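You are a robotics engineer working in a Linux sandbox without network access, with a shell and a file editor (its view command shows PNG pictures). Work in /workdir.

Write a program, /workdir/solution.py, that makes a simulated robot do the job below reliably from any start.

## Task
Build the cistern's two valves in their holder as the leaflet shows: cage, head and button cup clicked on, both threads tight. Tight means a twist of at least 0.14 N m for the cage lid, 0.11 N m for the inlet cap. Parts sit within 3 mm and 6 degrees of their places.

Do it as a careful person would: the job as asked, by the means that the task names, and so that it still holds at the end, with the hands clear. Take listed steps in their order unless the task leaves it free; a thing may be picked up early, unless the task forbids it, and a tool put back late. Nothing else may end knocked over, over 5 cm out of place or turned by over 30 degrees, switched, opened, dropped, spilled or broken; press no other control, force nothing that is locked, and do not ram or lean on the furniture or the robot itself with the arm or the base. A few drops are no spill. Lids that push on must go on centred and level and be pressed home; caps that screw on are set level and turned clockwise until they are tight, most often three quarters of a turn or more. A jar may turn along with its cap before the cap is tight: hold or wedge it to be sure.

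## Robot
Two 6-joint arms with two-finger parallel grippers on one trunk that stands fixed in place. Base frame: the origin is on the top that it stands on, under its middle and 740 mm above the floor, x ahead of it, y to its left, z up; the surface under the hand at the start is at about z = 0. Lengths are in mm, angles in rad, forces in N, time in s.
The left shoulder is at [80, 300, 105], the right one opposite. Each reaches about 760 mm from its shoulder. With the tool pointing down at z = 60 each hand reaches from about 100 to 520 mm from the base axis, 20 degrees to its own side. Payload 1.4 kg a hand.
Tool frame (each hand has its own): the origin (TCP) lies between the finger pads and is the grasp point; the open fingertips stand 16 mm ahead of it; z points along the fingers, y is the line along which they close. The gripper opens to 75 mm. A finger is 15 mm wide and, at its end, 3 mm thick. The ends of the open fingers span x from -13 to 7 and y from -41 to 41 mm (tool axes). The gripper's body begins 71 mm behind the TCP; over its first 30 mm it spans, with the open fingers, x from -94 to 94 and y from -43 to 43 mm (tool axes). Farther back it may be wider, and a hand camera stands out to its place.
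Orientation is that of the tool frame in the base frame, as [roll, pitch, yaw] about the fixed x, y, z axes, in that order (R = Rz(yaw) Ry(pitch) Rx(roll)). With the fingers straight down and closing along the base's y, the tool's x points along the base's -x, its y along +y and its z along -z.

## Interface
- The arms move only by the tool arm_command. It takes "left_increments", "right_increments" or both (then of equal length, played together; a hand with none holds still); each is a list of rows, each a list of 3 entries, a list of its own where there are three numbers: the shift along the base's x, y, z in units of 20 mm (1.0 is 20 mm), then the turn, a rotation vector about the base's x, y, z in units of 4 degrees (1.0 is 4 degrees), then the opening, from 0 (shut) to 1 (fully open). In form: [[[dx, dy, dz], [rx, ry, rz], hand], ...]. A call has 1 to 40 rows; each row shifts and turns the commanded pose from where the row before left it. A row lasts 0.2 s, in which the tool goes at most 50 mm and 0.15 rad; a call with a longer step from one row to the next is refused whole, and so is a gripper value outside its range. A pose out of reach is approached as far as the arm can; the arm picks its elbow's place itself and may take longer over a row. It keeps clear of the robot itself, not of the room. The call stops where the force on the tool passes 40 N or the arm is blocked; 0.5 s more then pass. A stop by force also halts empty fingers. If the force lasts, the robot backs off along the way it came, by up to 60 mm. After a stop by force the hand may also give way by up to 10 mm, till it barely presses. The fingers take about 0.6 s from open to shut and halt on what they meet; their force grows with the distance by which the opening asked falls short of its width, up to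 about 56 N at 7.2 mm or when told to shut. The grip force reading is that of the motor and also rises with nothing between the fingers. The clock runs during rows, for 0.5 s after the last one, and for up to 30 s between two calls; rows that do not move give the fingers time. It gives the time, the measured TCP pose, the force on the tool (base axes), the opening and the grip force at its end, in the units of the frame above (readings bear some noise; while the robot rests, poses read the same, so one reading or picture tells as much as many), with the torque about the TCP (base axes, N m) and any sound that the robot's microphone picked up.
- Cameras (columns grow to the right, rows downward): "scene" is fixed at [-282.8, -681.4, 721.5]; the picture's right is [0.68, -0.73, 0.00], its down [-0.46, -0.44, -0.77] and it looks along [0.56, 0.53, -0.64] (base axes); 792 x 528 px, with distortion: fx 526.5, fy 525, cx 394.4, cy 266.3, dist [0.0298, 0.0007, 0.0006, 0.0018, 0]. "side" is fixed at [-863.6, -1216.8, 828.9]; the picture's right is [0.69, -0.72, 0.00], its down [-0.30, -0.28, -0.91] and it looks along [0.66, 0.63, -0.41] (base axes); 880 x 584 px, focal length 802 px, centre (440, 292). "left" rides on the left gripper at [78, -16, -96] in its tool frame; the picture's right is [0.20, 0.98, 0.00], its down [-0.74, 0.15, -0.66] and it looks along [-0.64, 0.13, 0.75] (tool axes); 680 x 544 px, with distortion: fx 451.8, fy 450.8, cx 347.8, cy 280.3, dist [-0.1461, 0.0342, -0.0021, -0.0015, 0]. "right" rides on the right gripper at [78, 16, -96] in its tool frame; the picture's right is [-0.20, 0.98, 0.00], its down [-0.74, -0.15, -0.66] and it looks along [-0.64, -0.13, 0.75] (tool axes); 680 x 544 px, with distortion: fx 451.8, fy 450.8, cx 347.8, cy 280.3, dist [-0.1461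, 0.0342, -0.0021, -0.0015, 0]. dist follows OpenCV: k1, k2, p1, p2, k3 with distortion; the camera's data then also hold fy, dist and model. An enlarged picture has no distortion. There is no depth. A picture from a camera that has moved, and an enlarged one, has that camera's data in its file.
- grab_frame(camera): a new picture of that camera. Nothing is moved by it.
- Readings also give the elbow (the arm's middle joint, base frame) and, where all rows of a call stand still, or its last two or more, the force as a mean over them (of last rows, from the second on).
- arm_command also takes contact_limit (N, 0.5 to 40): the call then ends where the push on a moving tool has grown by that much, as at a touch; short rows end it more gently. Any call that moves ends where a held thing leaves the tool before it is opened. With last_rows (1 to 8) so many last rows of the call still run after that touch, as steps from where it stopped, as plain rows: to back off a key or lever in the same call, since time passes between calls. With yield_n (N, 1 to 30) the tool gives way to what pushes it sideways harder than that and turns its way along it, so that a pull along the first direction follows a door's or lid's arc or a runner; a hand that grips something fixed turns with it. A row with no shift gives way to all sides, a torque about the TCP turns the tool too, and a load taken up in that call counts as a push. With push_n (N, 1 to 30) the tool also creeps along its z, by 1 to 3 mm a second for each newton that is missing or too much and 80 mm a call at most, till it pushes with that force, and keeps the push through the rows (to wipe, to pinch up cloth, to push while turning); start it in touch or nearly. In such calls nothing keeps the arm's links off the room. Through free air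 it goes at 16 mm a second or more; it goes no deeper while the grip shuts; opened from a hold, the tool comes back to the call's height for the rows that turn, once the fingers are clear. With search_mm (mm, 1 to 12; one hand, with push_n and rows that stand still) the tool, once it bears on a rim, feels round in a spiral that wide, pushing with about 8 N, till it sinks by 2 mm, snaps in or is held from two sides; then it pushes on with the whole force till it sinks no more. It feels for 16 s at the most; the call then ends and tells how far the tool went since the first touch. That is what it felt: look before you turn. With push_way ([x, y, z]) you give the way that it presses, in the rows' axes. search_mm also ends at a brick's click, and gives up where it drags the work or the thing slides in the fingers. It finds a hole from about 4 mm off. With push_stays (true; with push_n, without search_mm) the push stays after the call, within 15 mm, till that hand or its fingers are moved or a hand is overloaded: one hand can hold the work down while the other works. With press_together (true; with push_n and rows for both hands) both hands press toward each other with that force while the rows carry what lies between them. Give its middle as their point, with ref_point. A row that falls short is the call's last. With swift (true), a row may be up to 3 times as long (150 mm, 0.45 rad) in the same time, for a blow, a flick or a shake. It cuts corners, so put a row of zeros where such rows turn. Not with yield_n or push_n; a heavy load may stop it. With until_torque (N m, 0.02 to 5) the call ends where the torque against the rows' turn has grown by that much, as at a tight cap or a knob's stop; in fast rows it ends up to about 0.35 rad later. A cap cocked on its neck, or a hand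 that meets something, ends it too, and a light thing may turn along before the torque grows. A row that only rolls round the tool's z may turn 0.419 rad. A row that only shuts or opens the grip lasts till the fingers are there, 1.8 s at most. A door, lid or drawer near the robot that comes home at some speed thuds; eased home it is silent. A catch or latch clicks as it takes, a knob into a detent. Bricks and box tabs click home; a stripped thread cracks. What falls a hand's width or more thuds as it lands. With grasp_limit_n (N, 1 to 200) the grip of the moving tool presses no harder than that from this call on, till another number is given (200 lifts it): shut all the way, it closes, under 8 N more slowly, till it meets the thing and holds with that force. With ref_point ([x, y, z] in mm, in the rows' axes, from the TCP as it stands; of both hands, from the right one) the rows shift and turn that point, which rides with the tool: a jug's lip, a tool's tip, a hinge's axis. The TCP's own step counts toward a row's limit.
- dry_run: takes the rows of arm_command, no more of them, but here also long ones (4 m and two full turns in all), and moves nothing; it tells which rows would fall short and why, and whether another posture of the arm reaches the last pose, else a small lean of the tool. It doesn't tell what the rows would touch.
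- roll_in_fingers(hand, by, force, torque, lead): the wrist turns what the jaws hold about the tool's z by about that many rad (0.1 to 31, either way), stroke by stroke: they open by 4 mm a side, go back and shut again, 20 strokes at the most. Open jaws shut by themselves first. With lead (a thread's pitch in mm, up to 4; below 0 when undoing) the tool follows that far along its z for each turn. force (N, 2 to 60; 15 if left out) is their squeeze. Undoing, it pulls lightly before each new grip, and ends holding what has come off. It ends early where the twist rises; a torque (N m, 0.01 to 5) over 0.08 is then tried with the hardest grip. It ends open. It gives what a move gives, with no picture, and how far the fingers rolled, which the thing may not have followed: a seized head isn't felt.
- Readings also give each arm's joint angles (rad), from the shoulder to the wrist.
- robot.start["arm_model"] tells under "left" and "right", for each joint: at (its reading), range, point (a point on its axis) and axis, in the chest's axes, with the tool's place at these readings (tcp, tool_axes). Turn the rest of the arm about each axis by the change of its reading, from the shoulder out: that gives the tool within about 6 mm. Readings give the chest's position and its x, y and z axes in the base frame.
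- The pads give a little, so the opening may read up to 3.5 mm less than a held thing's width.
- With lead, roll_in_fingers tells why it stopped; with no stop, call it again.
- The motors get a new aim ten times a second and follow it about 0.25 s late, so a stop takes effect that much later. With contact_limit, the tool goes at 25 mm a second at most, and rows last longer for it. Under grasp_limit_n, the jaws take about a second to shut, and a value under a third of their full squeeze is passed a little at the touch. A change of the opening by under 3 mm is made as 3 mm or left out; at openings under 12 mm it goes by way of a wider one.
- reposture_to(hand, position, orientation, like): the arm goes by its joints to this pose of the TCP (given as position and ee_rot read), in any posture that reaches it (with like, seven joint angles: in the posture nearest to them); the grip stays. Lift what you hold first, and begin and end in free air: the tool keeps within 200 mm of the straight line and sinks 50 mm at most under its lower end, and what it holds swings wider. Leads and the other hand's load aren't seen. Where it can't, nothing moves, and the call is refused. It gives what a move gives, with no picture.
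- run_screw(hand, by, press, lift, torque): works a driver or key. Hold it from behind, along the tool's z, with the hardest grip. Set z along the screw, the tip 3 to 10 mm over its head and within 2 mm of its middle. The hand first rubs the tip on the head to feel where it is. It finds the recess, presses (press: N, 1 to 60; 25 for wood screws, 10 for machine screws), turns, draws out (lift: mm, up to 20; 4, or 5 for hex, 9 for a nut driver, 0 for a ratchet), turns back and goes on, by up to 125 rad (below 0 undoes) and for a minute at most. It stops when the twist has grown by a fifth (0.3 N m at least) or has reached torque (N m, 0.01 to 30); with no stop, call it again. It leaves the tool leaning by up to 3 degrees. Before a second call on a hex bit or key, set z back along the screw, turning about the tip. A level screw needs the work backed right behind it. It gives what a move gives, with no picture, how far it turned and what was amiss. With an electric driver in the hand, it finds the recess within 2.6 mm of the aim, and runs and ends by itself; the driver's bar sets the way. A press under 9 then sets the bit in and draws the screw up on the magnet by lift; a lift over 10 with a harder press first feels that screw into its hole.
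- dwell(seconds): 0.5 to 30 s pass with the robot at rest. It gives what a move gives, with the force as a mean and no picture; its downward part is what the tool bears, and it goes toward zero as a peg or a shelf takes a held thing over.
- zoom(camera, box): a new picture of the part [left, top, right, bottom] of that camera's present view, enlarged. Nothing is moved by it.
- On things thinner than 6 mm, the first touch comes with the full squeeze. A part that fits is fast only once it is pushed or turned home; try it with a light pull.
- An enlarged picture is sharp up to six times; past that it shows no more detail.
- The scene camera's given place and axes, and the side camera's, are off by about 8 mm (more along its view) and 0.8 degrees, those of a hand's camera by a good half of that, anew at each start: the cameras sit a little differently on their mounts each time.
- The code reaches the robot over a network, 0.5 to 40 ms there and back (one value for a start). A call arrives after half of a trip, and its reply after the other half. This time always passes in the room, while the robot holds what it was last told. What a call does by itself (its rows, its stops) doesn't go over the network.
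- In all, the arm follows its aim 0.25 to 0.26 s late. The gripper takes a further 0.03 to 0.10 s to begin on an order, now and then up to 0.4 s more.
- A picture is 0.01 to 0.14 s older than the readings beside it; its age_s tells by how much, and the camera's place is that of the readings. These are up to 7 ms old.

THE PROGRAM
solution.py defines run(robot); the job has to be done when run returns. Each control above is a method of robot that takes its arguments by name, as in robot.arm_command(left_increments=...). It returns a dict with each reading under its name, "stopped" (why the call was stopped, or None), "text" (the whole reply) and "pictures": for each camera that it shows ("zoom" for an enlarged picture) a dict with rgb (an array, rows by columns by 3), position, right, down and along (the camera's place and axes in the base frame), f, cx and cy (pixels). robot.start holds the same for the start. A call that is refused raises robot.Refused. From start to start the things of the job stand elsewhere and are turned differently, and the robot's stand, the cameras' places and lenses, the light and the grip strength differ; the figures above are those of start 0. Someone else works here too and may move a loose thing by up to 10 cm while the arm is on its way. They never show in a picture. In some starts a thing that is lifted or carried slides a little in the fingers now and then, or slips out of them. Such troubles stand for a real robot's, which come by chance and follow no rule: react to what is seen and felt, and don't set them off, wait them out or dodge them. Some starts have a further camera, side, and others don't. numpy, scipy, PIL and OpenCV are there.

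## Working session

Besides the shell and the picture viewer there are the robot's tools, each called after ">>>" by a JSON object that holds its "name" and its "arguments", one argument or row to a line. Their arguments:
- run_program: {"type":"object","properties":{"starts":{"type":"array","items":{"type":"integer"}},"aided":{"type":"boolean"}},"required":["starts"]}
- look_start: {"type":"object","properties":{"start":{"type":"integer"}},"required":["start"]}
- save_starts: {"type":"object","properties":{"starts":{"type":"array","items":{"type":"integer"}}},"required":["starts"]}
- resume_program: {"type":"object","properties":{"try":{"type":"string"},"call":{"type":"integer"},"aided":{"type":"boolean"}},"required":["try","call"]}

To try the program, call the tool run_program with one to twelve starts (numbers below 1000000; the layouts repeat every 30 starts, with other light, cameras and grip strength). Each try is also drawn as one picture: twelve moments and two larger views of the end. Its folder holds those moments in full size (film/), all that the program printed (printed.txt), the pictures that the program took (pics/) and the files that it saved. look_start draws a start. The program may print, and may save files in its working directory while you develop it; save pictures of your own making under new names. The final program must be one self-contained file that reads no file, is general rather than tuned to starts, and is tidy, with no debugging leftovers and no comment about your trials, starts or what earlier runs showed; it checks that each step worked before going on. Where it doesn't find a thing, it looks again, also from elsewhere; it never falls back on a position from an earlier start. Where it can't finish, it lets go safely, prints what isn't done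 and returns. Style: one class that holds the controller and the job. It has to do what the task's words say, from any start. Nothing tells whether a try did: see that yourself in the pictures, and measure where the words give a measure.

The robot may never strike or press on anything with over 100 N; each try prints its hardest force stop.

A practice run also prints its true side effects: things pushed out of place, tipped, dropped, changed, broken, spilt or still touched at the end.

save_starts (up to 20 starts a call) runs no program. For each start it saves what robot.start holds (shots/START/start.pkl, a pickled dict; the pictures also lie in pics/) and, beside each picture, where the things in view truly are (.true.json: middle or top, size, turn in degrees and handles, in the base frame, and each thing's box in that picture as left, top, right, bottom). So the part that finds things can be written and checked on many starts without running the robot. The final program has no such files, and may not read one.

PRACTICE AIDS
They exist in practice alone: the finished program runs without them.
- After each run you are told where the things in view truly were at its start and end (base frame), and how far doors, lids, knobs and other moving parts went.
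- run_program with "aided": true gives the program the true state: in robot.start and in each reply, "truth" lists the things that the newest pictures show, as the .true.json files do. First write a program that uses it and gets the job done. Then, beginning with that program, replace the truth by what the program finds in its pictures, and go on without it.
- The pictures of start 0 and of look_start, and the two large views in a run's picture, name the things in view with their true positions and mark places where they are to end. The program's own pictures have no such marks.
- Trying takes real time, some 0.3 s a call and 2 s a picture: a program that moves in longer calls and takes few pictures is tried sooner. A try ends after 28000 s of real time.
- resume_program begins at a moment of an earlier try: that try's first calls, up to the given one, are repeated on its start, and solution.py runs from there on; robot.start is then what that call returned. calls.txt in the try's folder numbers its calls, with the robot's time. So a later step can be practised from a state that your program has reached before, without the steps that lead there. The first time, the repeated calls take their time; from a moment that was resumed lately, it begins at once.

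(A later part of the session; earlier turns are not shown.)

```bash
cd /workdir; ls runs/003_start1 runs/003_start1/pics; head -c 1500 runs/003_start1/printed.txt; grep -o "\['arm_co.*" runs/003_start1/printed.txt; grep -n "^\[" runs/003_start1/printed.txt | cut -c1-300; python3 -c "
from PIL import Image
import glob
f=sorted(glob.glob('runs/003_start1/pics/*zoom*.png'))
print(f)
W=Image.new('RGB',(792*2,524*3))
for i,im in enumerate(f[1:]): W.paste(Image.open(im),((i%2)*792,(i//2)*524))
W.save('pics/m1.png')
"
```

```text
runs/003_start1:
calls.txt
film
film.png
pics
printed.txt
solution.py

runs/003_start1/pics:
000_left.json
000_left.png
000_right.json
000_right.png
000_scene.json
000_scene.png
000_side.json
000_side.png
001_zoom.json
001_zoom.png
002_zoom.json
002_zoom.png
003_zoom.json
003_zoom.png
004_zoom.json
004_zoom.png
005_zoom.json
005_zoom.png
006_zoom.json
006_zoom.png
007_zoom.json
007_zoom.png
[{'name': 'large gasket', 'centre': [439.0, -8.0, 6.0], 'size': [56.0, 56.0, 11.0], 'yaw': -25.0, 'tilt': 0, 'foot_top_z': [0.0, 11.0]}, {'name': 'valve seat', 'centre': [575.0, -87.0, 77.0], 'size': [56.0, 56.0, 153.0], 'yaw': 14.0, 'tilt': 0, 'foot_top_z': [0.0, 153.0]}, {'name': 'flush seal', 'centre': [185.0, -280.0, 8.0], 'size': [42.0, 40.0, 16.0], 'yaw': 12.0, 'tilt': 0, 'foot_top_z': [0.0, 16.0]}, {'name': 'lift tube', 'centre': [160.0, 65.0, 43.0], 'size': [34.0, 32.0, 86.0], 'yaw': 37.0, 'tilt': 0, 'foot_top_z': [0.0, 86.0]}, {'name': 'flush float', 'centre': [233.0, -199.0, 18.0], 'size': [43.0, 43.0, 36.0], 'yaw': 161.0, 'tilt': 0, 'foot_top_z': [0.0, 36.0]}, {'name': 'full flush ring', 'centre': [486.0, -188.0, 11.0], 'size': [42.0, 40.0, 22.0], 'yaw': -62.0, 'tilt': 0, 'foot_top_z': [0.0, 22.0]}, {'name': 'half flush stud', 'centre': [74.0, -108.0, 16.0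], 'size': [18.0, 18.0, 31.0], 'yaw': 153.0, 'tilt': 0, 'foot_top_z': [0.0, 31.0]}, {'name': 'small gasket', 'centre': [216.0, -353.0, 5.0], 'size': [40.0, 40.0, 10.0], 'yaw': 52.0, 'tilt': 0, 'foot_top_z': [0.0, 10.0]}, {'name': 'inlet riser', 'centre': [475.0, -504.0, 16.0], 'size': [40.0, 40.0, 192.0], 'yaw': -174.0, 'tilt': 94, 'foot_top_z': [-10.0, 42.0]}, {'name': 'height ring', 'centre': [242.0, -640.0, 7.0], 'size': [34.0, 32.0, 14.0], 'yaw': -179.0, 'tilt': 0, 'foot_top_z': [0.0, 14.0]}, {'name': 'inlet float', 'centre': [286.0, -279.0, 24.0], 'size': [54.0, 54.0, 48.0], 'yaw': 101.0, 'tilt': 0, 'foot_top1:[{'name': 'large gasket', 'centre': [439.0, -8.0, 6.0], 'size': [56.0, 56.0, 11.0], 'yaw': -25.0, 'tilt': 0, 'foot_top_z': [0.0, 11.0]}, {'name': 'valve seat', 'centre': [575.0, -87.0, 77.0], 'size': [56.0, 56.0, 153.0], 'yaw': 14.0, 'tilt': 0, 'foot_top_z': [0.0, 153.0]}, {'name': 'flush seal', '
2:['Refused', 'start']
['runs/003_start1/pics/001_zoom.png', 'runs/003_start1/pics/002_zoom.png', 'runs/003_start1/pics/003_zoom.png', 'runs/003_start1/pics/004_zoom.png', 'runs/003_start1/pics/005_zoom.png', 'runs/003_start1/pics/006_zoom.png', 'runs/003_start1/pics/007_zoom.png']
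```

View /workdir/pics/m1.png

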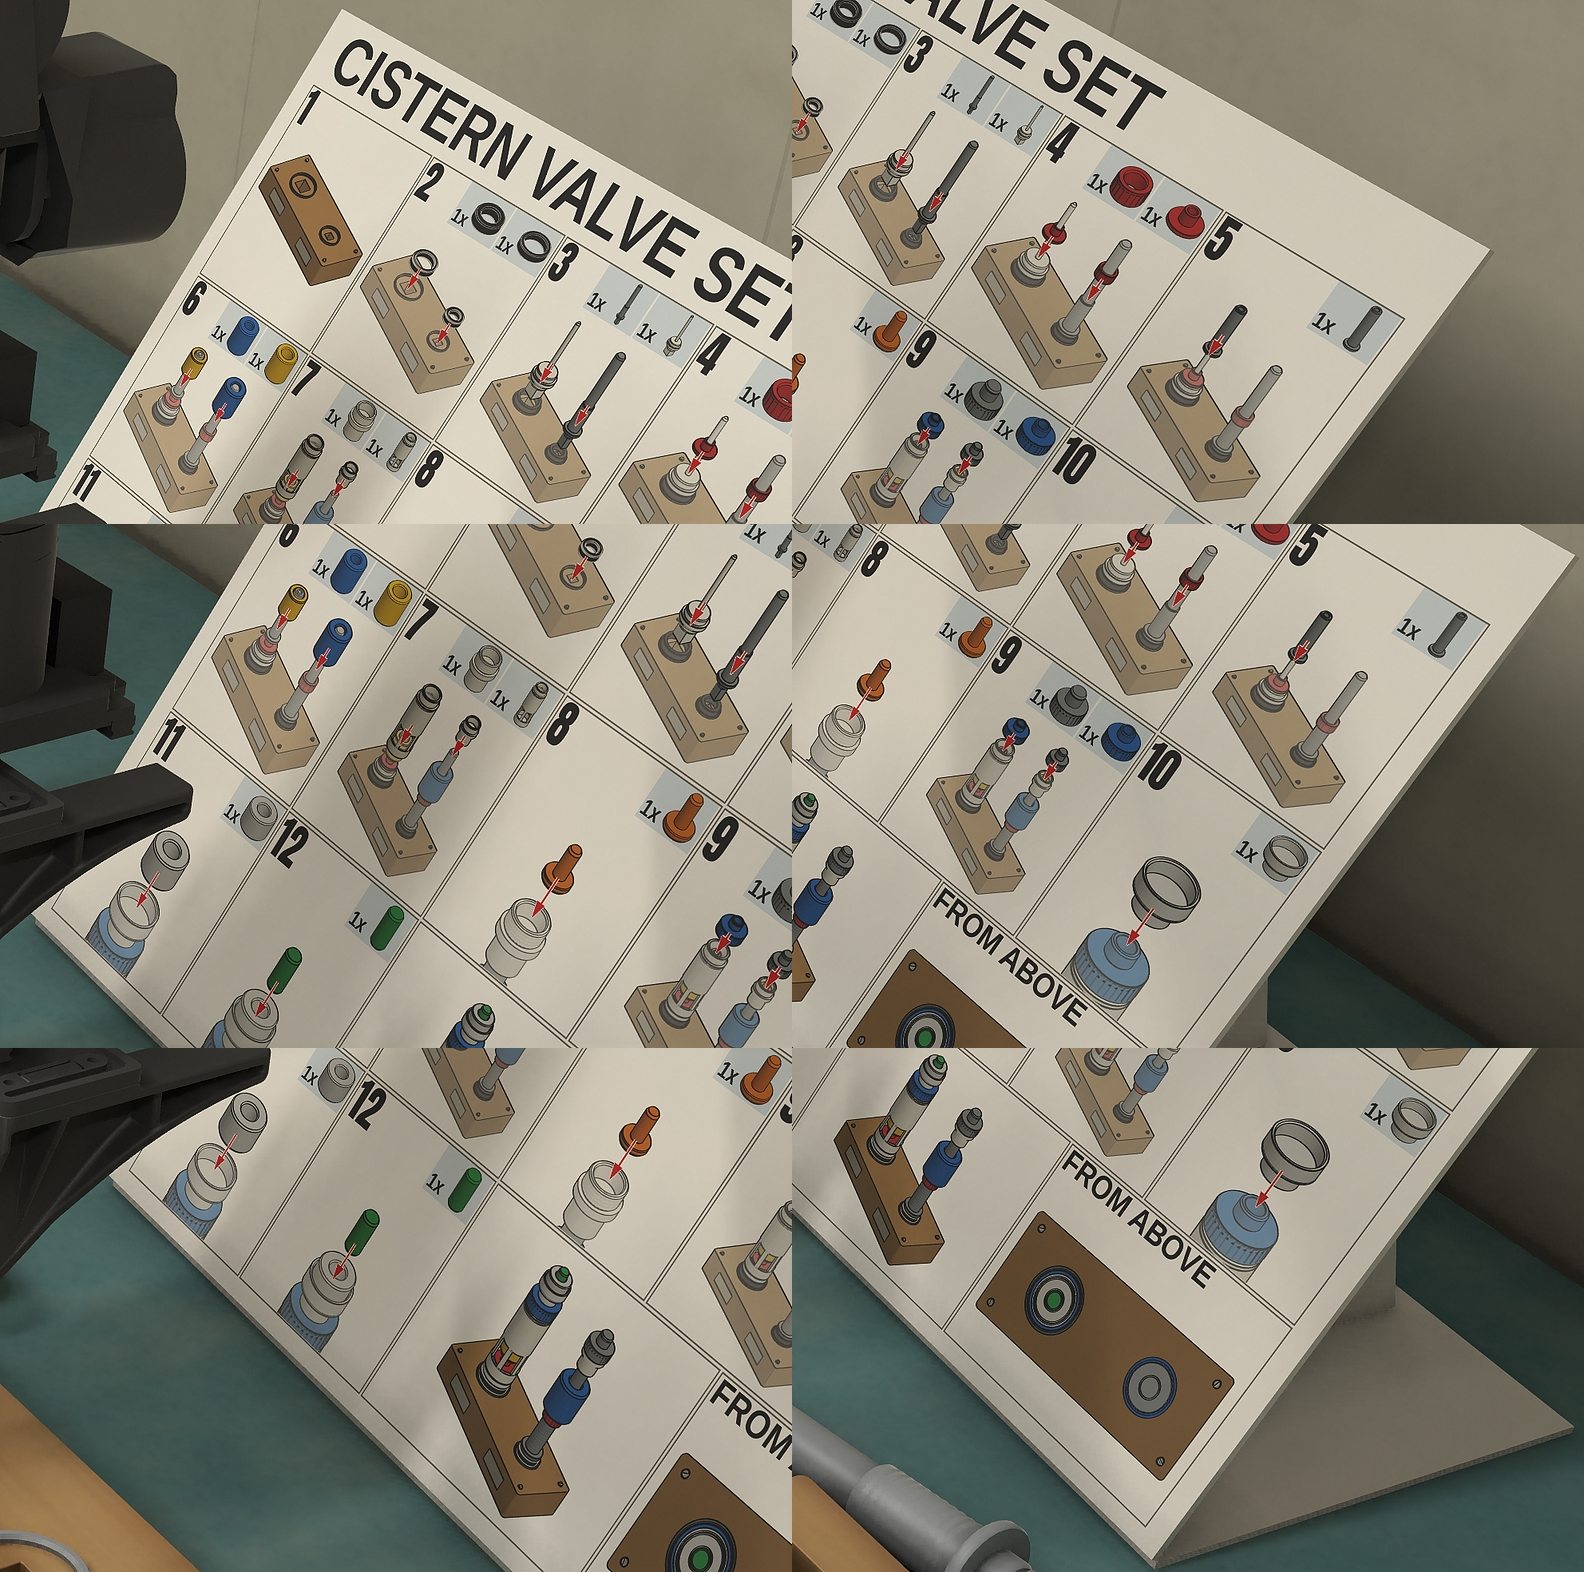

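```bash
cd /workdir; which gcc g++ cc clang; pip list 2>/dev/null | head -40; python3 -c "
import json,glob,pickle,numpy as np
names={}
for s in range(30):
    th={}
    for f in glob.glob(f'shots/{s}/pics/*.true.json'):
        for t in json.load(open(f))['things']: th[t['name']]=t; names.setdefault(t['name'],[]).append(t['size'])
    st=pickle.load(open(f'shots/{s}/start.pkl','rb'))
    d=sorted([(min(np.hypot(t['centre'][0]-60,t['centre'][1]-y) for y in (300,-300)),n) for n,t in th.items()])
    print(s,len(th),list(st['pictures'])[3:],st['pictures']['scene']['position'],st['pictures']['scene']['rgb'].shape[:2],st['pictures']['left']['rgb'].shape[:2],round(st['pictures']['left']['f']),[(int(a),b.split()[-1]) for a,b in d[:2]+d[-3:]])
for n,v in names.items(): print(n,len(v),np.min(v,0),np.max(v,0))
"
```

```text
0 16 ['side'] [-282.8 -681.4  721.5] (528, 792) (544, 680) 452 [(122, 'cup'), (215, 'gasket'), (395, 'tube'), (425, 'head'), (534, 'cage')]
1 16 ['side'] [  -98.9 -1076.1   693.2] (528, 792) (544, 680) 452 [(126, 'seal'), (164, 'gasket'), (478, 'gasket'), (557, 'seat'), (611, 'diaphragm')]
2 16 ['side'] [-183.2  277.3  882.4] (528, 792) (544, 680) 452 [(127, 'float'), (141, 'cup'), (424, 'gasket'), (427, 'ring'), (485, 'cage')]
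3 16 ['side'] [-314.3 -829.1 1189.8] (528, 792) (544, 680) 452 [(117, 'seal'), (174, 'head'), (371, 'lid'), (405, 'diaphragm'), (506, 'seat')]
4 16 ['side'] [-474.7 -660.5  972.8] (528, 792) (544, 680) 452 [(150, 'gasket'), (158, 'float'), (454, 'ring'), (527, 'seat'), (652, 'lid')]
5 16 ['side'] [394.8 718.7 990.4] (528, 792) (544, 680) 452 [(117, 'gasket'), (131, 'float'), (403, 'seat'), (533, 'lid'), (533, 'cup')]
6 16 ['side'] [ 781.2 1079.9 1128.1] (528, 792) (544, 680) 452 [(107, 'seal'), (190, 'head'), (628, 'tube'), (661, 'cup'), (766, 'cage')]
7 16 ['side'] [ 43.  299.6 977.5] (528, 792) (544, 680) 452 [(120, 'seal'), (131, 'float'), (450, 'riser'), (455, 'ring'), (573, 'lid')]
8 16 ['side'] [379.3 421.  988.9] (528, 792) (544, 680) 452 [(113, 'float'), (184, 'gasket'), (432, 'riser'), (437, 'ring'), (541, 'cage')]
9 16 ['side'] [ 615.4 -833.8  812.7] (528, 792) (544, 680) 452 [(139, 'head'), (196, 'lid'), (490, 'ring'), (503, 'seat'), (506, 'diaphragm')]
10 16 ['side'] [-171.3  681.5  810.2] (528, 792) (544, 680) 452 [(149, 'stud'), (165, 'ring'), (463, 'lid'), (486, 'gasket'), (504, 'head')]
11 16 ['side'] [ -90.4  596.4 1201.7] (528, 792) (544, 680) 452 [(121, 'diaphragm'), (123, 'gasket'), (467, 'cage'), (503, 'head'), (570, 'stud')]
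12 16 ['side'] [-220.7  371.3  842.4] (528, 792) (544, 680) 452 [(153, 'stud'), (173, 'float'), (464, 'tube'), (492, 'lid'), (503, 'seat')]
13 16 ['side'] [-179.7  365.7  941. ] (528, 792) (544, 680) 452 [(130, 'float'), (150, 'diaphragm'), (388, 'riser'), (415, 'cage'), (476, 'lid')]
14 16 ['side'] [ 607.7 -848.8  804.5] (528, 792) (544, 680) 452 [(114, 'cup'), (118, 'gasket'), (476, 'stud'), (508, 'diaphragm'), (565, 'gasket')]
15 16 ['side'] [  -11.2 -1061.8   715.7] (528, 792) (544, 680) 452 [(149, 'head'), (164, 'gasket'), (450, 'stud'), (474, 'lid'), (503, 'tube')]
16 16 ['side'] [-243.7 -474.4  670.3] (528, 792) (544, 680) 452 [(125, 'float'), (169, 'gasket'), (504, 'head'), (507, 'ring'), (554, 'stud')]
17 16 ['side'] [-244.2  700.4 1160.4] (528, 792) (544, 680) 452 [(97, 'cup'), (111, 'tube'), (450, 'cage'), (459, 'seal'), (530, 'gasket')]
18 16 ['side'] [-341.  -527.9 1167.1] (528, 792) (544, 680) 452 [(156, 'lid'), (181, 'cup'), (441, 'seal'), (521, 'ring'), (574, 'ring')]
19 16 ['side'] [ 103.1  884.  1191.2] (528, 792) (544, 680) 452 [(120, 'gasket'), (151, 'seat'), (395, 'diaphragm'), (406, 'lid'), (488, 'cage')]
20 16 ['side'] [-98.8 741.6 995.5] (528, 792) (544, 680) 452 [(101, 'ring'), (206, 'gasket'), (479, 'ring'), (505, 'float'), (573, 'tube')]
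21 16 ['side'] [ 670.   565.2 1198. ] (528, 792) (544, 680) 452 [(135, 'float'), (167, 'lid'), (433, 'riser'), (472, 'cage'), (494, 'stud')]
22 16 ['side'] [  37. -580. 1234.] (528, 792) (544, 680) 452 [(206, 'ring'), (231, 'gasket'), (485, 'cup'), (488, 'seat'), (492, 'riser')]
23 16 ['side'] [-265.5 1055.6 1295. ] (528, 792) (544, 680) 452 [(94, 'diaphragm'), (138, 'gasket'), (376, 'float'), (380, 'gasket'), (471, 'cage')]
24 16 ['side'] [   8.3 -384.   993.7] (528, 792) (544, 680) 452 [(162, 'float'), (176, 'stud'), (471, 'cage'), (576, 'seat'), (600, 'ring')]
25 16 ['side'] [ -282.2 -1314.7  1374.4] (528, 792) (544, 680) 452 [(183, 'float'), (190, 'stud'), (463, 'head'), (527, 'float'), (538, 'lid')]
26 16 ['side'] [-233.  -941.9 1204.3] (528, 792) (544, 680) 452 [(178, 'gasket'), (187, 'cage'), (498, 'stud'), (500, 'riser'), (513, 'ring')]
27 16 ['side'] [-113.7  466.4  957.2] (528, 792) (544, 680) 452 [(104, 'gasket'), (158, 'seal'), (412, 'riser'), (432, 'cage'), (537, 'seat')]
28 16 ['side'] [-364.7  637.9 1243.9] (528, 792) (544, 680) 452 [(136, 'seat'), (153, 'lid'), (450, 'gasket'), (495, 'seal'), (500, 'cage')]
29 16 ['side'] [-351.   778.6  930.7] (528, 792) (544, 680) 452 [(137, 'cup'), (150, 'gasket'), (468, 'ring'), (469, 'float'), (509, 'cage')]
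large gasket 120 [56. 56. 11.] [56. 56. 11.]
valve seat 120 [ 56.  56. 153.] [ 56.  56. 153.]
flush seal 120 [42. 40. 16.] [42. 40. 16.]
lift tube 120 [34. 32. 86.] [34. 32. 86.]
flush float 120 [43. 43. 36.] [43. 43. 36.]
full flush ring 120 [42. 40. 22.] [42. 40. 22.]
half flush stud 120 [18. 18. 31.] [18. 18. 31.]
inlet riser 120 [ 40.  40. 192.] [ 40.  40. 192.]
inlet float 120 [54. 54. 48.] [54. 54. 48.]
inlet diaphragm 120 [27. 27. 27.] [27. 27. 27.]
valve cage 120 [ 56.  56. 120.] [ 56.  56. 120.]
cage lid 120 [56. 56. 28.] [56. 56. 28.]
button cup 120 [50. 50. 27.] [50. 50. 27.]
inlet head 120 [42. 42. 38.] [42. 42. 38.]
inlet cap 4 [45. 45. 30.] [45. 45. 30.]
riser holder 4 [70. 70. 26.] [70. 70. 26.]
small gasket 116 [40. 40. 10.] [40. 40. 10.]
height ring 116 [34. 32. 14.] [34. 32. 14.]which: no gcc in (/usr/local/sbin:/usr/local/bin:/usr/sbin:/usr/bin:/sbin:/bin)
which: no g++ in (/usr/local/sbin:/usr/local/bin:/usr/sbin:/usr/bin:/sbin:/bin)
which: no cc in (/usr/local/sbin:/usr/local/bin:/usr/sbin:/usr/bin:/sbin:/bin)
which: no clang in (/usr/local/sbin:/usr/local/bin:/usr/sbin:/usr/bin:/sbin:/bin)
```

```bash
cd /workdir; cat > solution.py <<'E'
import numpy as np, time, os
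def run(robot):
    print(os.getcwd(), os.listdir('.'), os.cpu_count())
    def go(rows,**k):
        t=time.time()
        r=robot.arm_command(right_increments=rows,**k)
        print(rows[0],len(rows),k,'->',r['t'],r['right_position'],r['right_ee_rot'],r['right_ft_force'],r['right_joint angles'],r['stopped'],list(r.get('pictures',{})),'%.2f'%(time.time()-t))
        return r
    Z=[0,0,0]
    r=go([[Z,Z,1]]); print(r['text']); print(r.keys())
    go([[Z,Z,1]]*3)
    go([[[0,0,1],Z,1]]*2)
    go([[Z,Z,1]]*3)
    for i in range(6): go([[[0,0,-.05],Z,1]])
    for i in range(6): go([[[0,0,.05],Z,1]])
    for i in range(6): go([[[.05,0,0],Z,1]])
    for i in range(6): go([[[-.05,0,0],Z,1]])
    for i in range(6): go([[[0,.05,0],Z,1]])
    for i in range(6): go([[[0,-.05,0],Z,1]])
    r=go([[[0,0,1],Z,1]]*5); print(r['text'])
    go([[[0,0,-1],Z,1]]*5)
    r=robot.dry_run(right_increments=[[[0,0,5],Z,1]]); print(r)
    r=robot.dwell(seconds=1); print(r['text'])
    t=time.time(); r=robot.grab_frame(camera='right'); print(r['text'],time.time()-t)
    t=time.time(); r=robot.grab_frame(camera='scene'); print(r['text'],time.time()-t)
E
```

```text
(no output)
```

>>> {"name": "run_program", "arguments": {
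  "starts": [1]
}}

```text
start 1: the program ran to its end; ended at 33 s after 46 calls; force stops 0; side effects: none; picture: runs/004_start1/film.png
truly, at the start (base frame, mm): large gasket middle [439.0, -8.0, 6.0], turned -25.0 degrees; valve seat middle [575.0, -87.0, 77.0], turned 14.0 degrees; flush seal middle [185.0, -280.0, 8.0], turned 12.0 degrees; lift tube middle [160.0, 65.0, 43.0], turned 37.0 degrees; flush float middle [233.0, -199.0, 18.0], turned 161.0 degrees; full flush ring middle [486.0, -188.0, 11.0], turned -62.0 degrees; half flush stud middle [74.0, -108.0, 16.0], turned 153.0 degrees; small gasket middle [216.0, -353.0, 5.0], turned 52.0 degrees; inlet riser middle [475.0, -504.0, 16.0], turned -174.0 degrees; height ring middle [242.0, -640.0, 7.0], turned -179.0 degrees; inlet float middle [286.0, -279.0, 24.0], turned 101.0 degrees; inlet diaphragm middle [467.0, -756.0, 14.0], turned 159.0 degrees; valve cage middle [204.0, -94.0, 28.0], turned 176.0 degrees; cage lid middle [431.0, 186.0, 14.0], turned 175.0 degrees; button cup middle [327.0, -44.0, 14.0], turned -118.0 degrees; inlet head middle [331.0, -564.0, 19.0], turned -142.0 degrees
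truly, at the end (base frame, mm): large gasket middle [439.0, -8.0, 6.0], turned -25.0 degrees; valve seat middle [575.0, -87.0, 77.0], turned 14.0 degrees; flush seal middle [185.0, -280.0, 8.0], turned 12.0 degrees; lift tube middle [160.0, 65.0, 43.0], turned 37.0 degrees; flush float middle [233.0, -199.0, 18.0], turned 161.0 degrees; full flush ring middle [486.0, -188.0, 11.0], turned -62.0 degrees; half flush stud middle [74.0, -108.0, 16.0], turned 153.0 degrees; small gasket middle [216.0, -353.0, 5.0], turned 52.0 degrees; inlet riser middle [475.0, -504.0, 16.0], turned -174.0 degrees; height ring middle [242.0, -640.0, 7.0], turned -179.0 degrees; inlet float middle [286.0, -279.0, 24.0], turned 101.0 degrees; inlet diaphragm middle [467.0, -756.0, 14.0], turned 159.0 degrees; valve cage middle [204.0, -94.0, 28.0], turned 176.0 degrees; cage lid middle [431.0, 186.0, 14.0], turned 175.0 degrees; button cup middle [327.0, -44.0, 14.0], turned -118.0 degrees; inlet head middle [331.0, -564.0, 19.0], turned -142.0 degrees
 [0.01, 0.473, 0.0, 1.173, 1.525, 1.567, 0.012] None [] 0.37
[[0, -0.05, 0], [0, 0, 0], 1] 1 {} -> 29.0 [398.1, -295.4, 142.7] [3.138, -0.028, 3.14] [-0.4, 0.6, 0.0] [0.01, 0.473, 0.0, 1.173, 1.525, 1.567, 0.012] None [] 0.38
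[[0, -0.05, 0], [0, 0, 0], 1] 1 {} -> 29.7 [398.2, -297.0, 143.0] [3.138, -0.028, 3.14] [-0.3, -0.2, -0.6] [0.007, 0.473, 0.0, 1.173, 1.525, 1.567, 0.009] None [] 0.36
[[0, 0, 1], [0, 0, 0], 1] 5 {} -> 30.4 [397.4, -296.5, 144.6] [3.138, -0.03, 3.14] [1.8, 0.4, -0.6] [0.009, 0.471, 0.0, 1.168, 1.532, 1.567, 0.009] None [] 0.39
t: 30.4
left_position: [395.9, 297.1, 113.6]
left_ee_rot: [-3.138, -0.028, 3.14]
left_ft_force: [-0.7, -0.6, 0.8]
left_moment: [-0.02, -0.01, 0.02]
left_width: 75.0
left_grip_force: 0.0
left_joint angles: [0.007, 0.449, 0.0, 1.323, 1.396, 1.567, 0.005]
left_elbow: [194.0, 299.1, 343.1]
right_position: [397.4, -296.5, 144.6]
right_ee_rot: [3.138, -0.03, 3.14]
right_ft_force: [1.8, 0.4, -0.6]
right_moment: [0.0, 0.0, -0.04]
right_width: 75.0
right_grip_force: 0.0
right_joint angles: [0.009, 0.471, 0.0, 1.168, 1.532, 1.567, 0.009]
right_elbow: [200.0, -299.1, 340.1]
right hand out of reach, approached as far as the arm can: row 1 (row 1: joint 4 at its end (1 is at the shoulder); short by 17.0 mm and 0.0 rad)
right joints allow a turn about the tool's z of: [2.094, -2.094]
chest position: [0.1, -0.0, 105.0]
chest axes: [[1.0, 0.0, 0.0], [0.0, 1.0, 0.0], [0.0, 0.0, 1.0]]
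[[0, 0, -1], [0, 0, 0], 1] 5 {} -> 31.9 [399.1, -295.8, 55.7] [3.138, -0.017, 3.141] [2.3, -1.1, 7.8] [0.009, 0.469, 0.0, 1.522, 1.168, 1.567, 0.009] None [] 1.16
{'stopped': None, 'text': 'every row is in reach', 'every row is in reach': '', 'pictures': {}}
t: 33.4
left_position: [395.9, 297.1, 113.6]
left_ee_rot: [-3.138, -0.028, 3.14]
left_ft_force: [-0.9, -1.0, -0.5]
left_mean force: [0.23, -0.14, -0.05]
left_moment: [-0.02, -0.03, 0.01]
left_width: 75.0
left_grip_force: 0.0
left_joint angles: [0.007, 0.449, 0.0, 1.323, 1.396, 1.567, 0.005]
left_elbow: [194.0, 299.1, 343.1]
right_position: [399.1, -296.1, 55.9]
right_ee_rot: [3.138, -0.017, 3.141]
right_ft_force: [2.7, -0.6, 5.5]
right_mean force: [3.03, -0.57, 6.07]
right_moment: [0.22, 0.01, -0.03]
right_width: 75.0
right_grip_force: 0.0
right_joint angles: [0.009, 0.468, 0.0, 1.522, 1.168, 1.567, 0.009]
right_elbow: [198.9, -298.9, 341.0]
chest position: [0.1, -0.0, 105.0]
chest axes: [[1.0, 0.0, 0.0001], [0.0, 1.0, 0.0], [-0.0001, 0.0, 1.0]]
taken 0.5735206604003906
taken 0.6934289932250977
```

```bash
cd /workdir; d=$(ls -d runs/* | tail -1); cut -c1-420 $d/printed.txt; head -5 $d/calls.txt; ls $d/pics | wc -l
```

```text
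/workdir/runs/004_start1 ['.link', 'solution.py', 'printed.txt', 'pics'] 2
[[0, 0, 0], [0, 0, 0], 1] 1 {} -> 0.8 [398.0, -297.5, 120.2] [3.138, -0.029, 3.14] [0.0, -0.7, 0.6] [0.005, 0.461, 0.0, 1.279, 1.431, 1.567, 0.007] None [] 0.40
t: 0.8
left_position: [395.9, 297.0, 113.5]
left_ee_rot: [-3.138, -0.028, 3.14]
left_ft_force: [-1.1, 0.2, 0.3]
left_mean force: [-0.03, 0.05, -0.1]
left_moment: [0.04, 0.02, 0.01]
left_width: 75.0
left_grip_force: 0.0
left_joint angles: [0.007, 0.449, 0.0, 1.323, 1.396, 1.567, 0.005]
left_elbow: [194.0, 299.1, 343.1]
right_position: [398.0, -297.5, 120.2]
right_ee_rot: [3.138, -0.029, 3.14]
right_ft_force: [0.0, -0.7, 0.6]
right_mean force: [-0.39, 0.1, 0.13]
right_moment: [0.01, 0.03, -0.01]
right_width: 75.0
right_grip_force: 0.0
right_joint angles: [0.005, 0.461, 0.0, 1.279, 1.431, 1.567, 0.007]
right_elbow: [198.0, -299.2, 341.0]
right joints allow a turn about the tool's z of: [2.094, -2.094]
chest position: [0.1, -0.0, 105.0]
chest axes: [[1.0, 0.0, 0.0], [0.0, 1.0, 0.0], [0.0, 0.0, 1.0]]
dict_keys(['stopped', 'text', 't', 'left_position', 'left_ee_rot', 'left_ft_force', 'left_mean force', 'left_moment', 'left_width', 'left_grip_force', 'left_joint angles', 'left_elbow', 'right_position', 'right_ee_rot', 'right_ft_force', 'right_mean force', 'right_moment', 'right_width', 'right_grip_force', 'right_joint angles', 'right_elbow', "right joints allow a turn about the tool's z of", 'chest position', 'ches
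[[0, 0, 0], [0, 0, 0], 1] 3 {} -> 1.9 [398.0, -297.5, 120.2] [3.138, -0.029, 3.14] [-0.9, 0.5, -0.4] [0.005, 0.461, 0.0, 1.279, 1.431, 1.567, 0.007] None [] 0.49
[[0, 0, 1], [0, 0, 0], 1] 2 {} -> 2.8 [397.5, -297.0, 146.0] [3.138, -0.023, 3.14] [3.4, 0.0, 1.1] [0.005, 0.466, 0.0, 1.168, 1.531, 1.567, 0.007] None [] 0.44
[[0, 0, 0], [0, 0, 0], 1] 3 {} -> 3.9 [397.6, -297.0, 145.8] [3.138, -0.023, 3.14] [-1.2, 0.7, -0.6] [0.005, 0.466, 0.0, 1.168, 1.529, 1.567, 0.007] None [] 0.54
[[0, 0, -0.05], [0, 0, 0], 1] 1 {} -> 4.6 [397.5, -297.5, 144.9] [3.138, -0.023, 3.14] [2.3, 0.3, 2.0] [0.005, 0.466, 0.0, 1.173, 1.525, 1.567, 0.007] None [] 0.37
[[0, 0, -0.05], [0, 0, 0], 1] 1 {} -> 5.3 [397.3, -297.1, 143.5] [3.139, -0.026, 3.14] [1.0, -0.4, -0.4] [0.005, 0.466, 0.0, 1.18, 1.522, 1.567, 0.007] None [] 0.37
[[0, 0, -0.05], [0, 0, 0], 1] 1 {} -> 6.1 [397.3, -297.3, 143.4] [3.139, -0.026, 3.14] [-0.6, 0.9, -0.2] [0.005, 0.466, 0.0, 1.18, 1.522, 1.567, 0.007] None [] 0.65
[[0, 0, -0.05], [0, 0, 0], 1] 1 {} -> 6.8 [397.7, -297.3, 141.7] [3.138, -0.024, 3.14] [1.9, 0.0, 0.2] [0.005, 0.466, 0.0, 1.185, 1.515, 1.567, 0.007] None [] 0.38
[[0, 0, -0.05], [0, 0, 0], 1] 1 {} -> 7.5 [397.2, -297.2, 139.6] [3.138, -0.028, 3.14] [1.8, 0.4, -0.7] [0.005, 0.466, 0.0, 1.196, 1.51, 1.567, 0.007] None [] 0.37
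[[0, 0, -0.05], [0, 0, 0], 1] 1 {} -> 8.2 [397.8, -297.4, 138.7] [3.138, -0.026, 3.14] [0.6, -0.1, 0.7] [0.005, 0.466, 0.0, 1.197, 1.504, 1.567, 0.007] None [] 0.36
[[0, 0, 0.05], [0, 0, 0], 1] 1 {} -> 8.9 [397.4, -297.5, 138.5] [3.138, -0.028, 3.14] [-0.7, 0.2, -1.0] [0.005, 0.466, 0.0, 1.199, 1.504, 1.567, 0.007] None [] 0.35
[[0, 0, 0.05], [0, 0, 0], 1] 1 {} -> 9.6 [397.3, -298.0, 139.6] [3.138, -0.028, 3.14] [-1.8, -0.7, -1.6] [0.003, 0.466, 0.0, 1.196, 1.508, 1.567, 0.007] None [] 0.37
[[0, 0, 0.05], [0, 0, 0], 1] 1 {} -> 10.4 [397.4, -297.8, 139.6] [3.138, -0.028, 3.14] [-1.0, 0.1, 0.0] [0.005, 0.466, 0.0, 1.196, 1.508, 1.567, 0.007] None [] 0.34
[[0, 0, 0.05], [0, 0, 0], 1] 1 {} -> 11.1 [397.4, -298.3, 142.1] [3.138, -0.026, 3.14] [1.0, 0.7, 0.0] [0.003, 0.466, 0.0, 1.185, 1.517, 1.567, 0.005] None [] 0.61
[[0, 0, 0.05], [0, 0, 0], 1] 1 {} -> 11.8 [397.4, -297.8, 142.0] [3.138, -0.026, 3.14] [-1.1, 0.1, -0.5] [0.005, 0.466, 0.0, 1.185, 1.517, 1.567, 0.007] None [] 0.40
[[0, 0, 0.05], [0, 0, 0], 1] 1 {} -> 12.5 [398.1, -297.3, 144.7] [3.138, -0.023, 3.14] [-1.9, 0.2, -0.9] [0.005, 0.468, 0.0, 1.171, 1.525, 1.567, 0.007] None [] 0.41
[[0.05, 0, 0], [0, 0, 0], 1] 1 {} -> 13.2 [398.8, -297.5, 145.2] [3.138, -0.021, 3.14] [-1.5, -0.2, -1.5] [0.005, 0.471, 0.0, 1.164, 1.529, 1.567, 0.007] None [] 0.41
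[[0.05, 0, 0], [0, 0, 0], 1] 1 {} -> 13.9 [399.7, -297.3, 144.7] [3.138, -0.023, 3.14] [-1.2, 0.0, -1.1] [0.005, 0.475, 0.0, 1.159, 1.529, 1.567, 0.007] None [] 0.41
[[0.05, 0, 0], [0, 0, 0], 1] 1 {} -> 14.7 [400.1, -297.6, 144.4] [3.138, -0.023, 3.14] [-1.5, -1.0, -0.4] [0.005, 0.476, 0.0, 1.159, 1.529, 1.567, 0.007] None [] 0.41
[[0.05, 0, 0], [0, 0, 0], 1] 1 {} -> 15.4 [400.1, -297.7, 144.3] [3.138, -0.023, 3.14] [-2.2, 0.9, -0.2] [0.005, 0.476, 0.0, 1.159, 1.529, 1.567, 0.007] None [] 0.41
[[0.05, 0, 0], [0, 0, 0], 1] 1 {} -> 16.1 [401.8, -297.4, 143.9] [3.138, -0.023, 3.14] [-2.1, 0.1, -0.7] [0.005, 0.485, 0.0, 1.148, 1.531, 1.567, 0.007] None [] 0.68
[[0.05, 0, 0], [0, 0, 0], 1] 1 {} -> 16.8 [401.9, -297.4, 144.0] [3.138, -0.023, 3.14] [-1.7, 0.8, 0.1] [0.005, 0.485, 0.0, 1.148, 1.531, 1.567, 0.007] None [] 0.41
[[-0.05, 0, 0], [0, 0, 0], 1] 1 {} -> 17.5 [401.9, -297.4, 144.0] [3.138, -0.023, 3.14] [-2.3, 0.0, 0.5] [0.005, 0.485, 0.0, 1.148, 1.531, 1.567, 0.007] None [] 0.39
[[-0.05, 0, 0], [0, 0, 0], 1] 1 {} -> 18.2 [401.4, -296.9, 144.4] [3.138, -0.023, -3.141] [3.3, -0.7, 0.5] [0.007, 0.483, 0.0, 1.148, 1.532, 1.567, 0.007] None [] 0.38
[[-0.05, 0, 0], [0, 0, 0], 1] 1 {} -> 18.9 [401.2, -297.6, 143.6] [3.138, -0.026, 3.14] [1.2, -0.5, 0.8] [0.005, 0.483, 0.0, 1.152, 1.531, 1.567, 0.007] None [] 0.33
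[[-0.05, 0, 0], [0, 0, 0], 1] 1 {} -> 19.7 [400.5, -297.5, 143.5] [3.138, -0.026, 3.14] [2.6, 0.5, 0.1] [0.005, 0.483, 0.0, 1.154, 1.532, 1.567, 0.007] None [] 0.32
[[-0.05, 0, 0], [0, 0, 0], 1] 1 {} -> 20.4 [399.5, -296.8, 143.2] [3.138, -0.03, -3.141] [5.3, 0.0, 2.2] [0.007, 0.478, 0.0, 1.162, 1.529, 1.567, 0.007] None [] 0.43
[[-0.05, 0, 0], [0, 0, 0], 1] 1 {} -> 21.1 [397.8, -297.5, 142.7] [3.138, -0.03, 3.14] [1.8, 0.0, 0.8] [0.005, 0.473, 0.0, 1.171, 1.527, 1.567, 0.007] None [] 0.65
[[0, 0.05, 0], [0, 0, 0], 1] 1 {} -> 21.8 [397.7, -296.5, 143.6] [3.138, -0.028, -3.141] [4.3, -0.4, 1.6] [0.007, 0.473, 0.0, 1.171, 1.527, 1.567, 0.007] None [] 0.38
[[0, 0.05, 0], [0, 0, 0], 1] 1 {} -> 22.5 [397.5, -296.1, 143.1] [3.138, -0.03, -3.141] [1.7, -0.1, 0.7] [0.009, 0.473, 0.0, 1.173, 1.527, 1.567, 0.009] None [] 0.38
[[0, 0.05, 0], [0, 0, 0], 1] 1 {} -> 23.2 [397.6, -296.2, 143.4] [3.138, -0.03, -3.141] [0.8, 0.2, -1.3] [0.009, 0.473, 0.0, 1.169, 1.529, 1.567, 0.009] None [] 0.35
[[0, 0.05, 0], [0, 0, 0], 1] 1 {} -> 24.0 [397.9, -294.7, 142.9] [3.138, -0.03, -3.141] [1.7, -0.4, 0.0] [0.012, 0.473, 0.0, 1.171, 1.527, 1.567, 0.012] None [] 0.29
[[0, 0.05, 0], [0, 0, 0], 1] 1 {} -> 24.7 [397.6, -293.6, 143.2] [3.138, -0.03, -3.141] [-1.4, 0.2, -0.9] [0.016, 0.473, 0.0, 1.171, 1.527, 1.567, 0.016] None [] 0.32
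[[0, 0.05, 0], [0, 0, 0], 1] 1 {} -> 25.4 [397.8, -292.2, 143.1] [3.138, -0.03, -3.141] [0.9, 0.8, 1.2] [0.019, 0.473, 0.0, 1.171, 1.527, 1.567, 0.017] None [] 0.31
[[0, -0.05, 0], [0, 0, 0], 1] 1 {} -> 26.1 [397.8, -292.6, 143.1] [3.138, -0.03, -3.141] [1.2, -0.9, 0.3] [0.017, 0.473, 0.0, 1.171, 1.527, 1.567, 0.017] None [] 0.55
[[0, -0.05, 0], [0, 0, 0], 1] 1 {} -> 26.8 [397.8, -293.1, 143.3] [3.138, -0.03, 3.14] [1.1, 1.1, 0.0] [0.017, 0.473, 0.0, 1.171, 1.527, 1.567, 0.017] None [] 0.31
[[0, -0.05, 0], [0, 0, 0], 1] 1 {} -> 27.5 [398.3, -293.9, 142.7] [3.138, -0.028, 3.14] [1.3, -0.3, 0.1] [0.014, 0.473, 0.0, 1.173, 1.524, 1.567, 0.016] None [] 0.38
[[0, -0.05, 0], [0, 0, 0], 1] 1 {} -> 28.2 [398.1, -295.4, 142.6] [3.138, -0.028, 3.14] [0.6, -0.2, -1.0] [0.01, 0.473, 0.0, 1.173, 1.525, 1.567, 0.012] None [] 0.37
[[0, -0.05, 0], [0, 0, 0], 1] 1 {} -> 29.0 [398.1, -295.4, 142.7] [3.138, -0.028, 3.14] [-0.4, 0.6, 0.0] [0.01, 0.473, 0.0, 1.173, 1.525, 1.567, 0.012] None [] 0.38
[[0, -0.05, 0], [0, 0, 0], 1] 1 {} -> 29.7 [398.2, -297.0, 143.0] [3.138, -0.028, 3.14] [-0.3, -0.2, -0.6] [0.007, 0.473, 0.0, 1.173, 1.525, 1.567, 0.009] None [] 0.36
[[0, 0, 1], [0, 0, 0], 1] 5 {} -> 30.4 [397.4, -296.5, 144.6] [3.138, -0.03, 3.14] [1.8, 0.4, -0.6] [0.009, 0.471, 0.0, 1.168, 1.532, 1.567, 0.009] None [] 0.39
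t: 30.4
left_position: [395.9, 297.1, 113.6]
left_ee_rot: [-3.138, -0.028, 3.14]
left_ft_force: [-0.7, -0.6, 0.8]
left_moment: [-0.02, -0.01, 0.02]
left_width: 75.0
left_grip_force: 0.0
left_joint angles: [0.007, 0.449, 0.0, 1.323, 1.396, 1.567, 0.005]
left_elbow: [194.0, 299.1, 343.1]
right_position: [397.4, -296.5, 144.6]
right_ee_rot: [3.138, -0.03, 3.14]
right_ft_force: [1.8, 0.4, -0.6]
right_moment: [0.0, 0.0, -0.04]
right_width: 75.0
right_grip_force: 0.0
right_joint angles: [0.009, 0.471, 0.0, 1.168, 1.532, 1.567, 0.009]
right_elbow: [200.0, -299.1, 340.1]
right hand out of reach, approached as far as the arm can: row 1 (row 1: joint 4 at its end (1 is at the shoulder); short by 17.0 mm and 0.0 rad)
right joints allow a turn about the tool's z of: [2.094, -2.094]
chest position: [0.1, -0.0, 105.0]
chest axes: [[1.0, 0.0, 0.0], [0.0, 1.0, 0.0], [0.0, 0.0, 1.0]]
[[0, 0, -1], [0, 0, 0], 1] 5 {} -> 31.9 [399.1, -295.8, 55.7] [3.138, -0.017, 3.141] [2.3, -1.1, 7.8] [0.009, 0.469, 0.0, 1.522, 1.168, 1.567, 0.009] None [] 1.16
{'stopped': None, 'text': 'every row is in reach', 'every row is in reach': '', 'pictures': {}}
t: 33.4
left_position: [395.9, 297.1, 113.6]
left_ee_rot: [-3.138, -0.028, 3.14]
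left_ft_force: [-0.9, -1.0, -0.5]
left_mean force: [0.23, -0.14, -0.05]
left_moment: [-0.02, -0.03, 0.01]
left_width: 75.0
left_grip_force: 0.0
left_joint angles: [0.007, 0.449, 0.0, 1.323, 1.396, 1.567, 0.005]
left_elbow: [194.0, 299.1, 343.1]
right_position: [399.1, -296.1, 55.9]
right_ee_rot: [3.138, -0.017, 3.141]
right_ft_force: [2.7, -0.6, 5.5]
right_mean force: [3.03, -0.57, 6.07]
right_moment: [0.22, 0.01, -0.03]
right_width: 75.0
right_grip_force: 0.0
right_joint angles: [0.009, 0.468, 0.0, 1.522, 1.168, 1.567, 0.009]
right_elbow: [198.9, -298.9, 341.0]
chest position: [0.1, -0.0, 105.0]
chest axes: [[1.0, 0.0, 0.0001], [0.0, 1.0, 0.0], [-0.0001, 0.0, 1.0]]
taken 0.5735206604003906
taken 0.6934289932250977
1 0.8 s arm_command
2 1.9 s arm_command
3 2.8 s arm_command
4 3.9 s arm_command
5 4.6 s arm_command
12
```

```bash
mkdir -p /workdir/dev; cd /workdir
cat > dev/kin.py <<'E'
import numpy as np
from scipy.spatial.transform import Rotation as Rot
L1,L2,BEND,L4,L5,OFF=264.0,252.24,0.2402,74.0,166.3,44.0
LO=np.array([-2.58,-1.535,0.035,-1.535,-1.535,-2.059]); HI=np.array([2.58,2.059,3.054,1.535,1.535,2.059])
BASE={'left':np.array([60.,300,0]),'right':np.array([60.,-300,0])}
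def rx(a): c,s=np.cos(a),np.sin(a); return np.array([[1,0,0],[0,c,-s],[0,s,c]])
def ry(a): c,s=np.cos(a),np.sin(a); return np.array([[c,0,s],[0,1,0],[-s,0,c]])
def rz(a): c,s=np.cos(a),np.sin(a); return np.array([[c,-s,0],[s,c,0],[0,0,1]])
def pose(R,p):
    T=np.eye(4);T[:3,:3]=R;T[:3,3]=p;return T
def fk(h,q,pts=False):
    R=rz(q[0]); s=BASE[h]+R@[20,0,105]
    e=s+R@ry(q[1])@[0,0,L1]
    w=e+R@ry(q[1]+q[2]-BEND)@[0,0,L2]
    R4=R@ry(q[1]+q[2]+q[3]); w5=w+R4@[0,0,L4]
    R6=R4@rx(q[4])@rz(q[5])
    T=pose(R6,w5+R6@[OFF,0,L5])
    return (T,s,e,w,w5) if pts else T
def ik(h,T):
    R=T[:3,:3]; w5=T[:3,3]-R@[OFF,0,L5]-BASE[h]
    q1=np.arctan2(w5[1],w5[0]); M=rz(-q1)@R
    q5=-np.arcsin(np.clip(M[1,2],-1,1)); a=np.arctan2(M[0,2],M[2,2])%(2*np.pi); q6=np.arctan2(M[1,0],M[1,1])
    r=np.hypot(w5[0],w5[1])-20-L4*np.sin(a); z=w5[2]-105-L4*np.cos(a)
    c=(r*r+z*z-L1*L1-L2*L2)/(2*L1*L2)
    if abs(c)>1: return None
    b=np.arccos(c); q2=np.arctan2(r,z)-np.arctan2(L2*np.sin(b),L1+L2*c)
    return np.array([q1,q2,b+BEND,a-q2-b-BEND,q5,q6])
def margin(q):
    if q is None: return -9
    return min((q-LO).min(),(HI-q).min(),q[2]-BEND-0.0)
def tool(az,tilt,flip=False):
    "fingers lean by tilt towards azimuth az; tilt>0: camera on the low side"
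    return rz(az)@ry(np.pi-tilt)
def read_pose(r,h):
    return pose(Rot.from_euler('xyz',r[h+'_ee_rot']).as_matrix(),r[h+'_position'])
def read_q(r,h):
    a=np.array(r[h+'_joint angles'])[[0,1,3,4,5,6]]; a[4]-=np.pi/2
    s=1 if h=='right' else -1
    return a*[s,1,1,1,s,s]
E
cd dev; python3 -c "
from kin import *
import pickle
np.set_printoptions(precision=3,suppress=True,linewidth=200)
for s in (0,5):
  st=pickle.load(open(f'../shots/{s}/start.pkl','rb'))
  for h in BASE:
    q=read_q(st,h);T=read_pose(st,h); print(q,ik(h,T),fk(h,q)[:3,3]-T[:3,3])
# feasibility: for radius, z: tilt ranges at relative azimuths
for z in (15,130,250):
  print('z',z)
  for r in (100,150,200,250,300,350,400,450,500,550,600,650,700):
    row=[]
    for az in (0,30,60,90,110):
      ok=[t for t in range(-90,95,5) if margin(ik('right',pose(tool(np.radians(az),np.radians(t)),BASE['right']+[r,0,z])))>0.05]
      row.append(f'{ok[0]:4d}..{ok[-1]:3d}{\"*\" if len(ok)!=(ok[-1]-ok[0])//5+1 else \" \"}' if ok else '    -     ')
    print(r,*row)
"
```

```text
[-0.005  0.449  1.333  1.388  0.004 -0.005] [-0.006  0.449  1.332  1.387  0.004 -0.006] [-0.488  0.369 -0.306]
[ 0.007  0.459  1.286  1.426 -0.005  0.007] [ 0.006  0.46   1.285  1.426 -0.005  0.007] [-0.105  0.269  0.111]
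[ 1.031  0.384  1.421  1.328 -0.009  1.03 ] [ 1.031  0.383  1.421  1.328 -0.009  1.03 ] [ 0.099  0.079 -0.345]
[ 0.007  0.461  1.278  1.435 -0.004  0.007] [ 0.007  0.46   1.278  1.433 -0.004  0.007] [-0.251  0.1   -0.261]
z 15
100  -70.. 35   -70.. 50   -85.. 40   -90.. 25   -90.. 15 
150  -55.. 45   -55.. 70   -70.. 50   -85.. 30   -90.. 15 
200  -40.. 50   -45.. 60   -60.. 65   -80.. 35   -90.. 15 
250  -35.. 55   -35.. 65   -50.. 75   -75.. 40   -85.. 20 
300  -25.. 60   -30.. 75   -40.. 80   -70.. 45   -85.. 20 
350  -15.. 75   -20.. 80   -35.. 85   -65.. 50   -85.. 20 
400  -10.. 80   -10.. 80   -20.. 85   -60.. 50   -85.. 20 
450    0.. 80     0.. 85   -10.. 90   -50.. 50   -85.. 20 
500   10.. 85    10.. 90    10.. 90   -15.. 25   -85.. 10 
550   20.. 90    25.. 90    30.. 90      -       -85..-20 
600   35.. 90    35.. 90    55.. 90      -          -     
650   45.. 90    50.. 90    80.. 90      -          -     
700   55.. 90    65.. 90      -          -          -     
z 130
100    0.. 50     0.. 35    10.. 15      -          -     
150  -10.. 60   -10.. 60   -10.. 40   -20.. 15   -35..  0 
200  -10.. 70   -10.. 85   -15.. 60   -35.. 30   -65.. 15 
250   -5.. 80   -10.. 85   -15.. 75   -40.. 35   -70.. 15 
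300   -5.. 85    -5.. 90   -10.. 80   -40.. 35   -75.. 15 
350    0.. 90     0.. 90    -5.. 85   -35.. 30   -80.. 10 
400    5.. 90     5.. 90     5.. 90   -10..  5   -80..  0 
450   15.. 90    15.. 90    20.. 90      -       -85..-10 
500   20.. 90    25.. 90    35.. 90      -       -85..-30 
550   30.. 90    35.. 90    50.. 90      -       -85..-60 
600   45.. 90    45.. 90    70.. 90      -          -     
650   55.. 90    60.. 90    85.. 90      -          -     
700   65.. 90    75.. 90      -          -          -     
z 250
100   45.. 50      -          -          -          -     
150   30.. 75      -          -          -          -     
200   25.. 90    30.. 85      -          -          -     
250   25.. 90    25.. 90      -          -          -     
300   25.. 90    25.. 90    55.. 75      -          -     
350   25.. 90    25.. 90    50.. 85      -          -     
400   30.. 90    30.. 90    50.. 90      -          -     
450   35.. 90    35.. 90    55.. 90      -          -     
500   40.. 90    45.. 90    65.. 90      -       -85..-80 
550   50.. 90    55.. 90    75.. 90      -       -85..-85 
600   60.. 90    65.. 90    85.. 90      -          -     
650   70.. 90    75.. 90      -          -          -     
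700   80.. 90    90.. 90      -          -          -     
```

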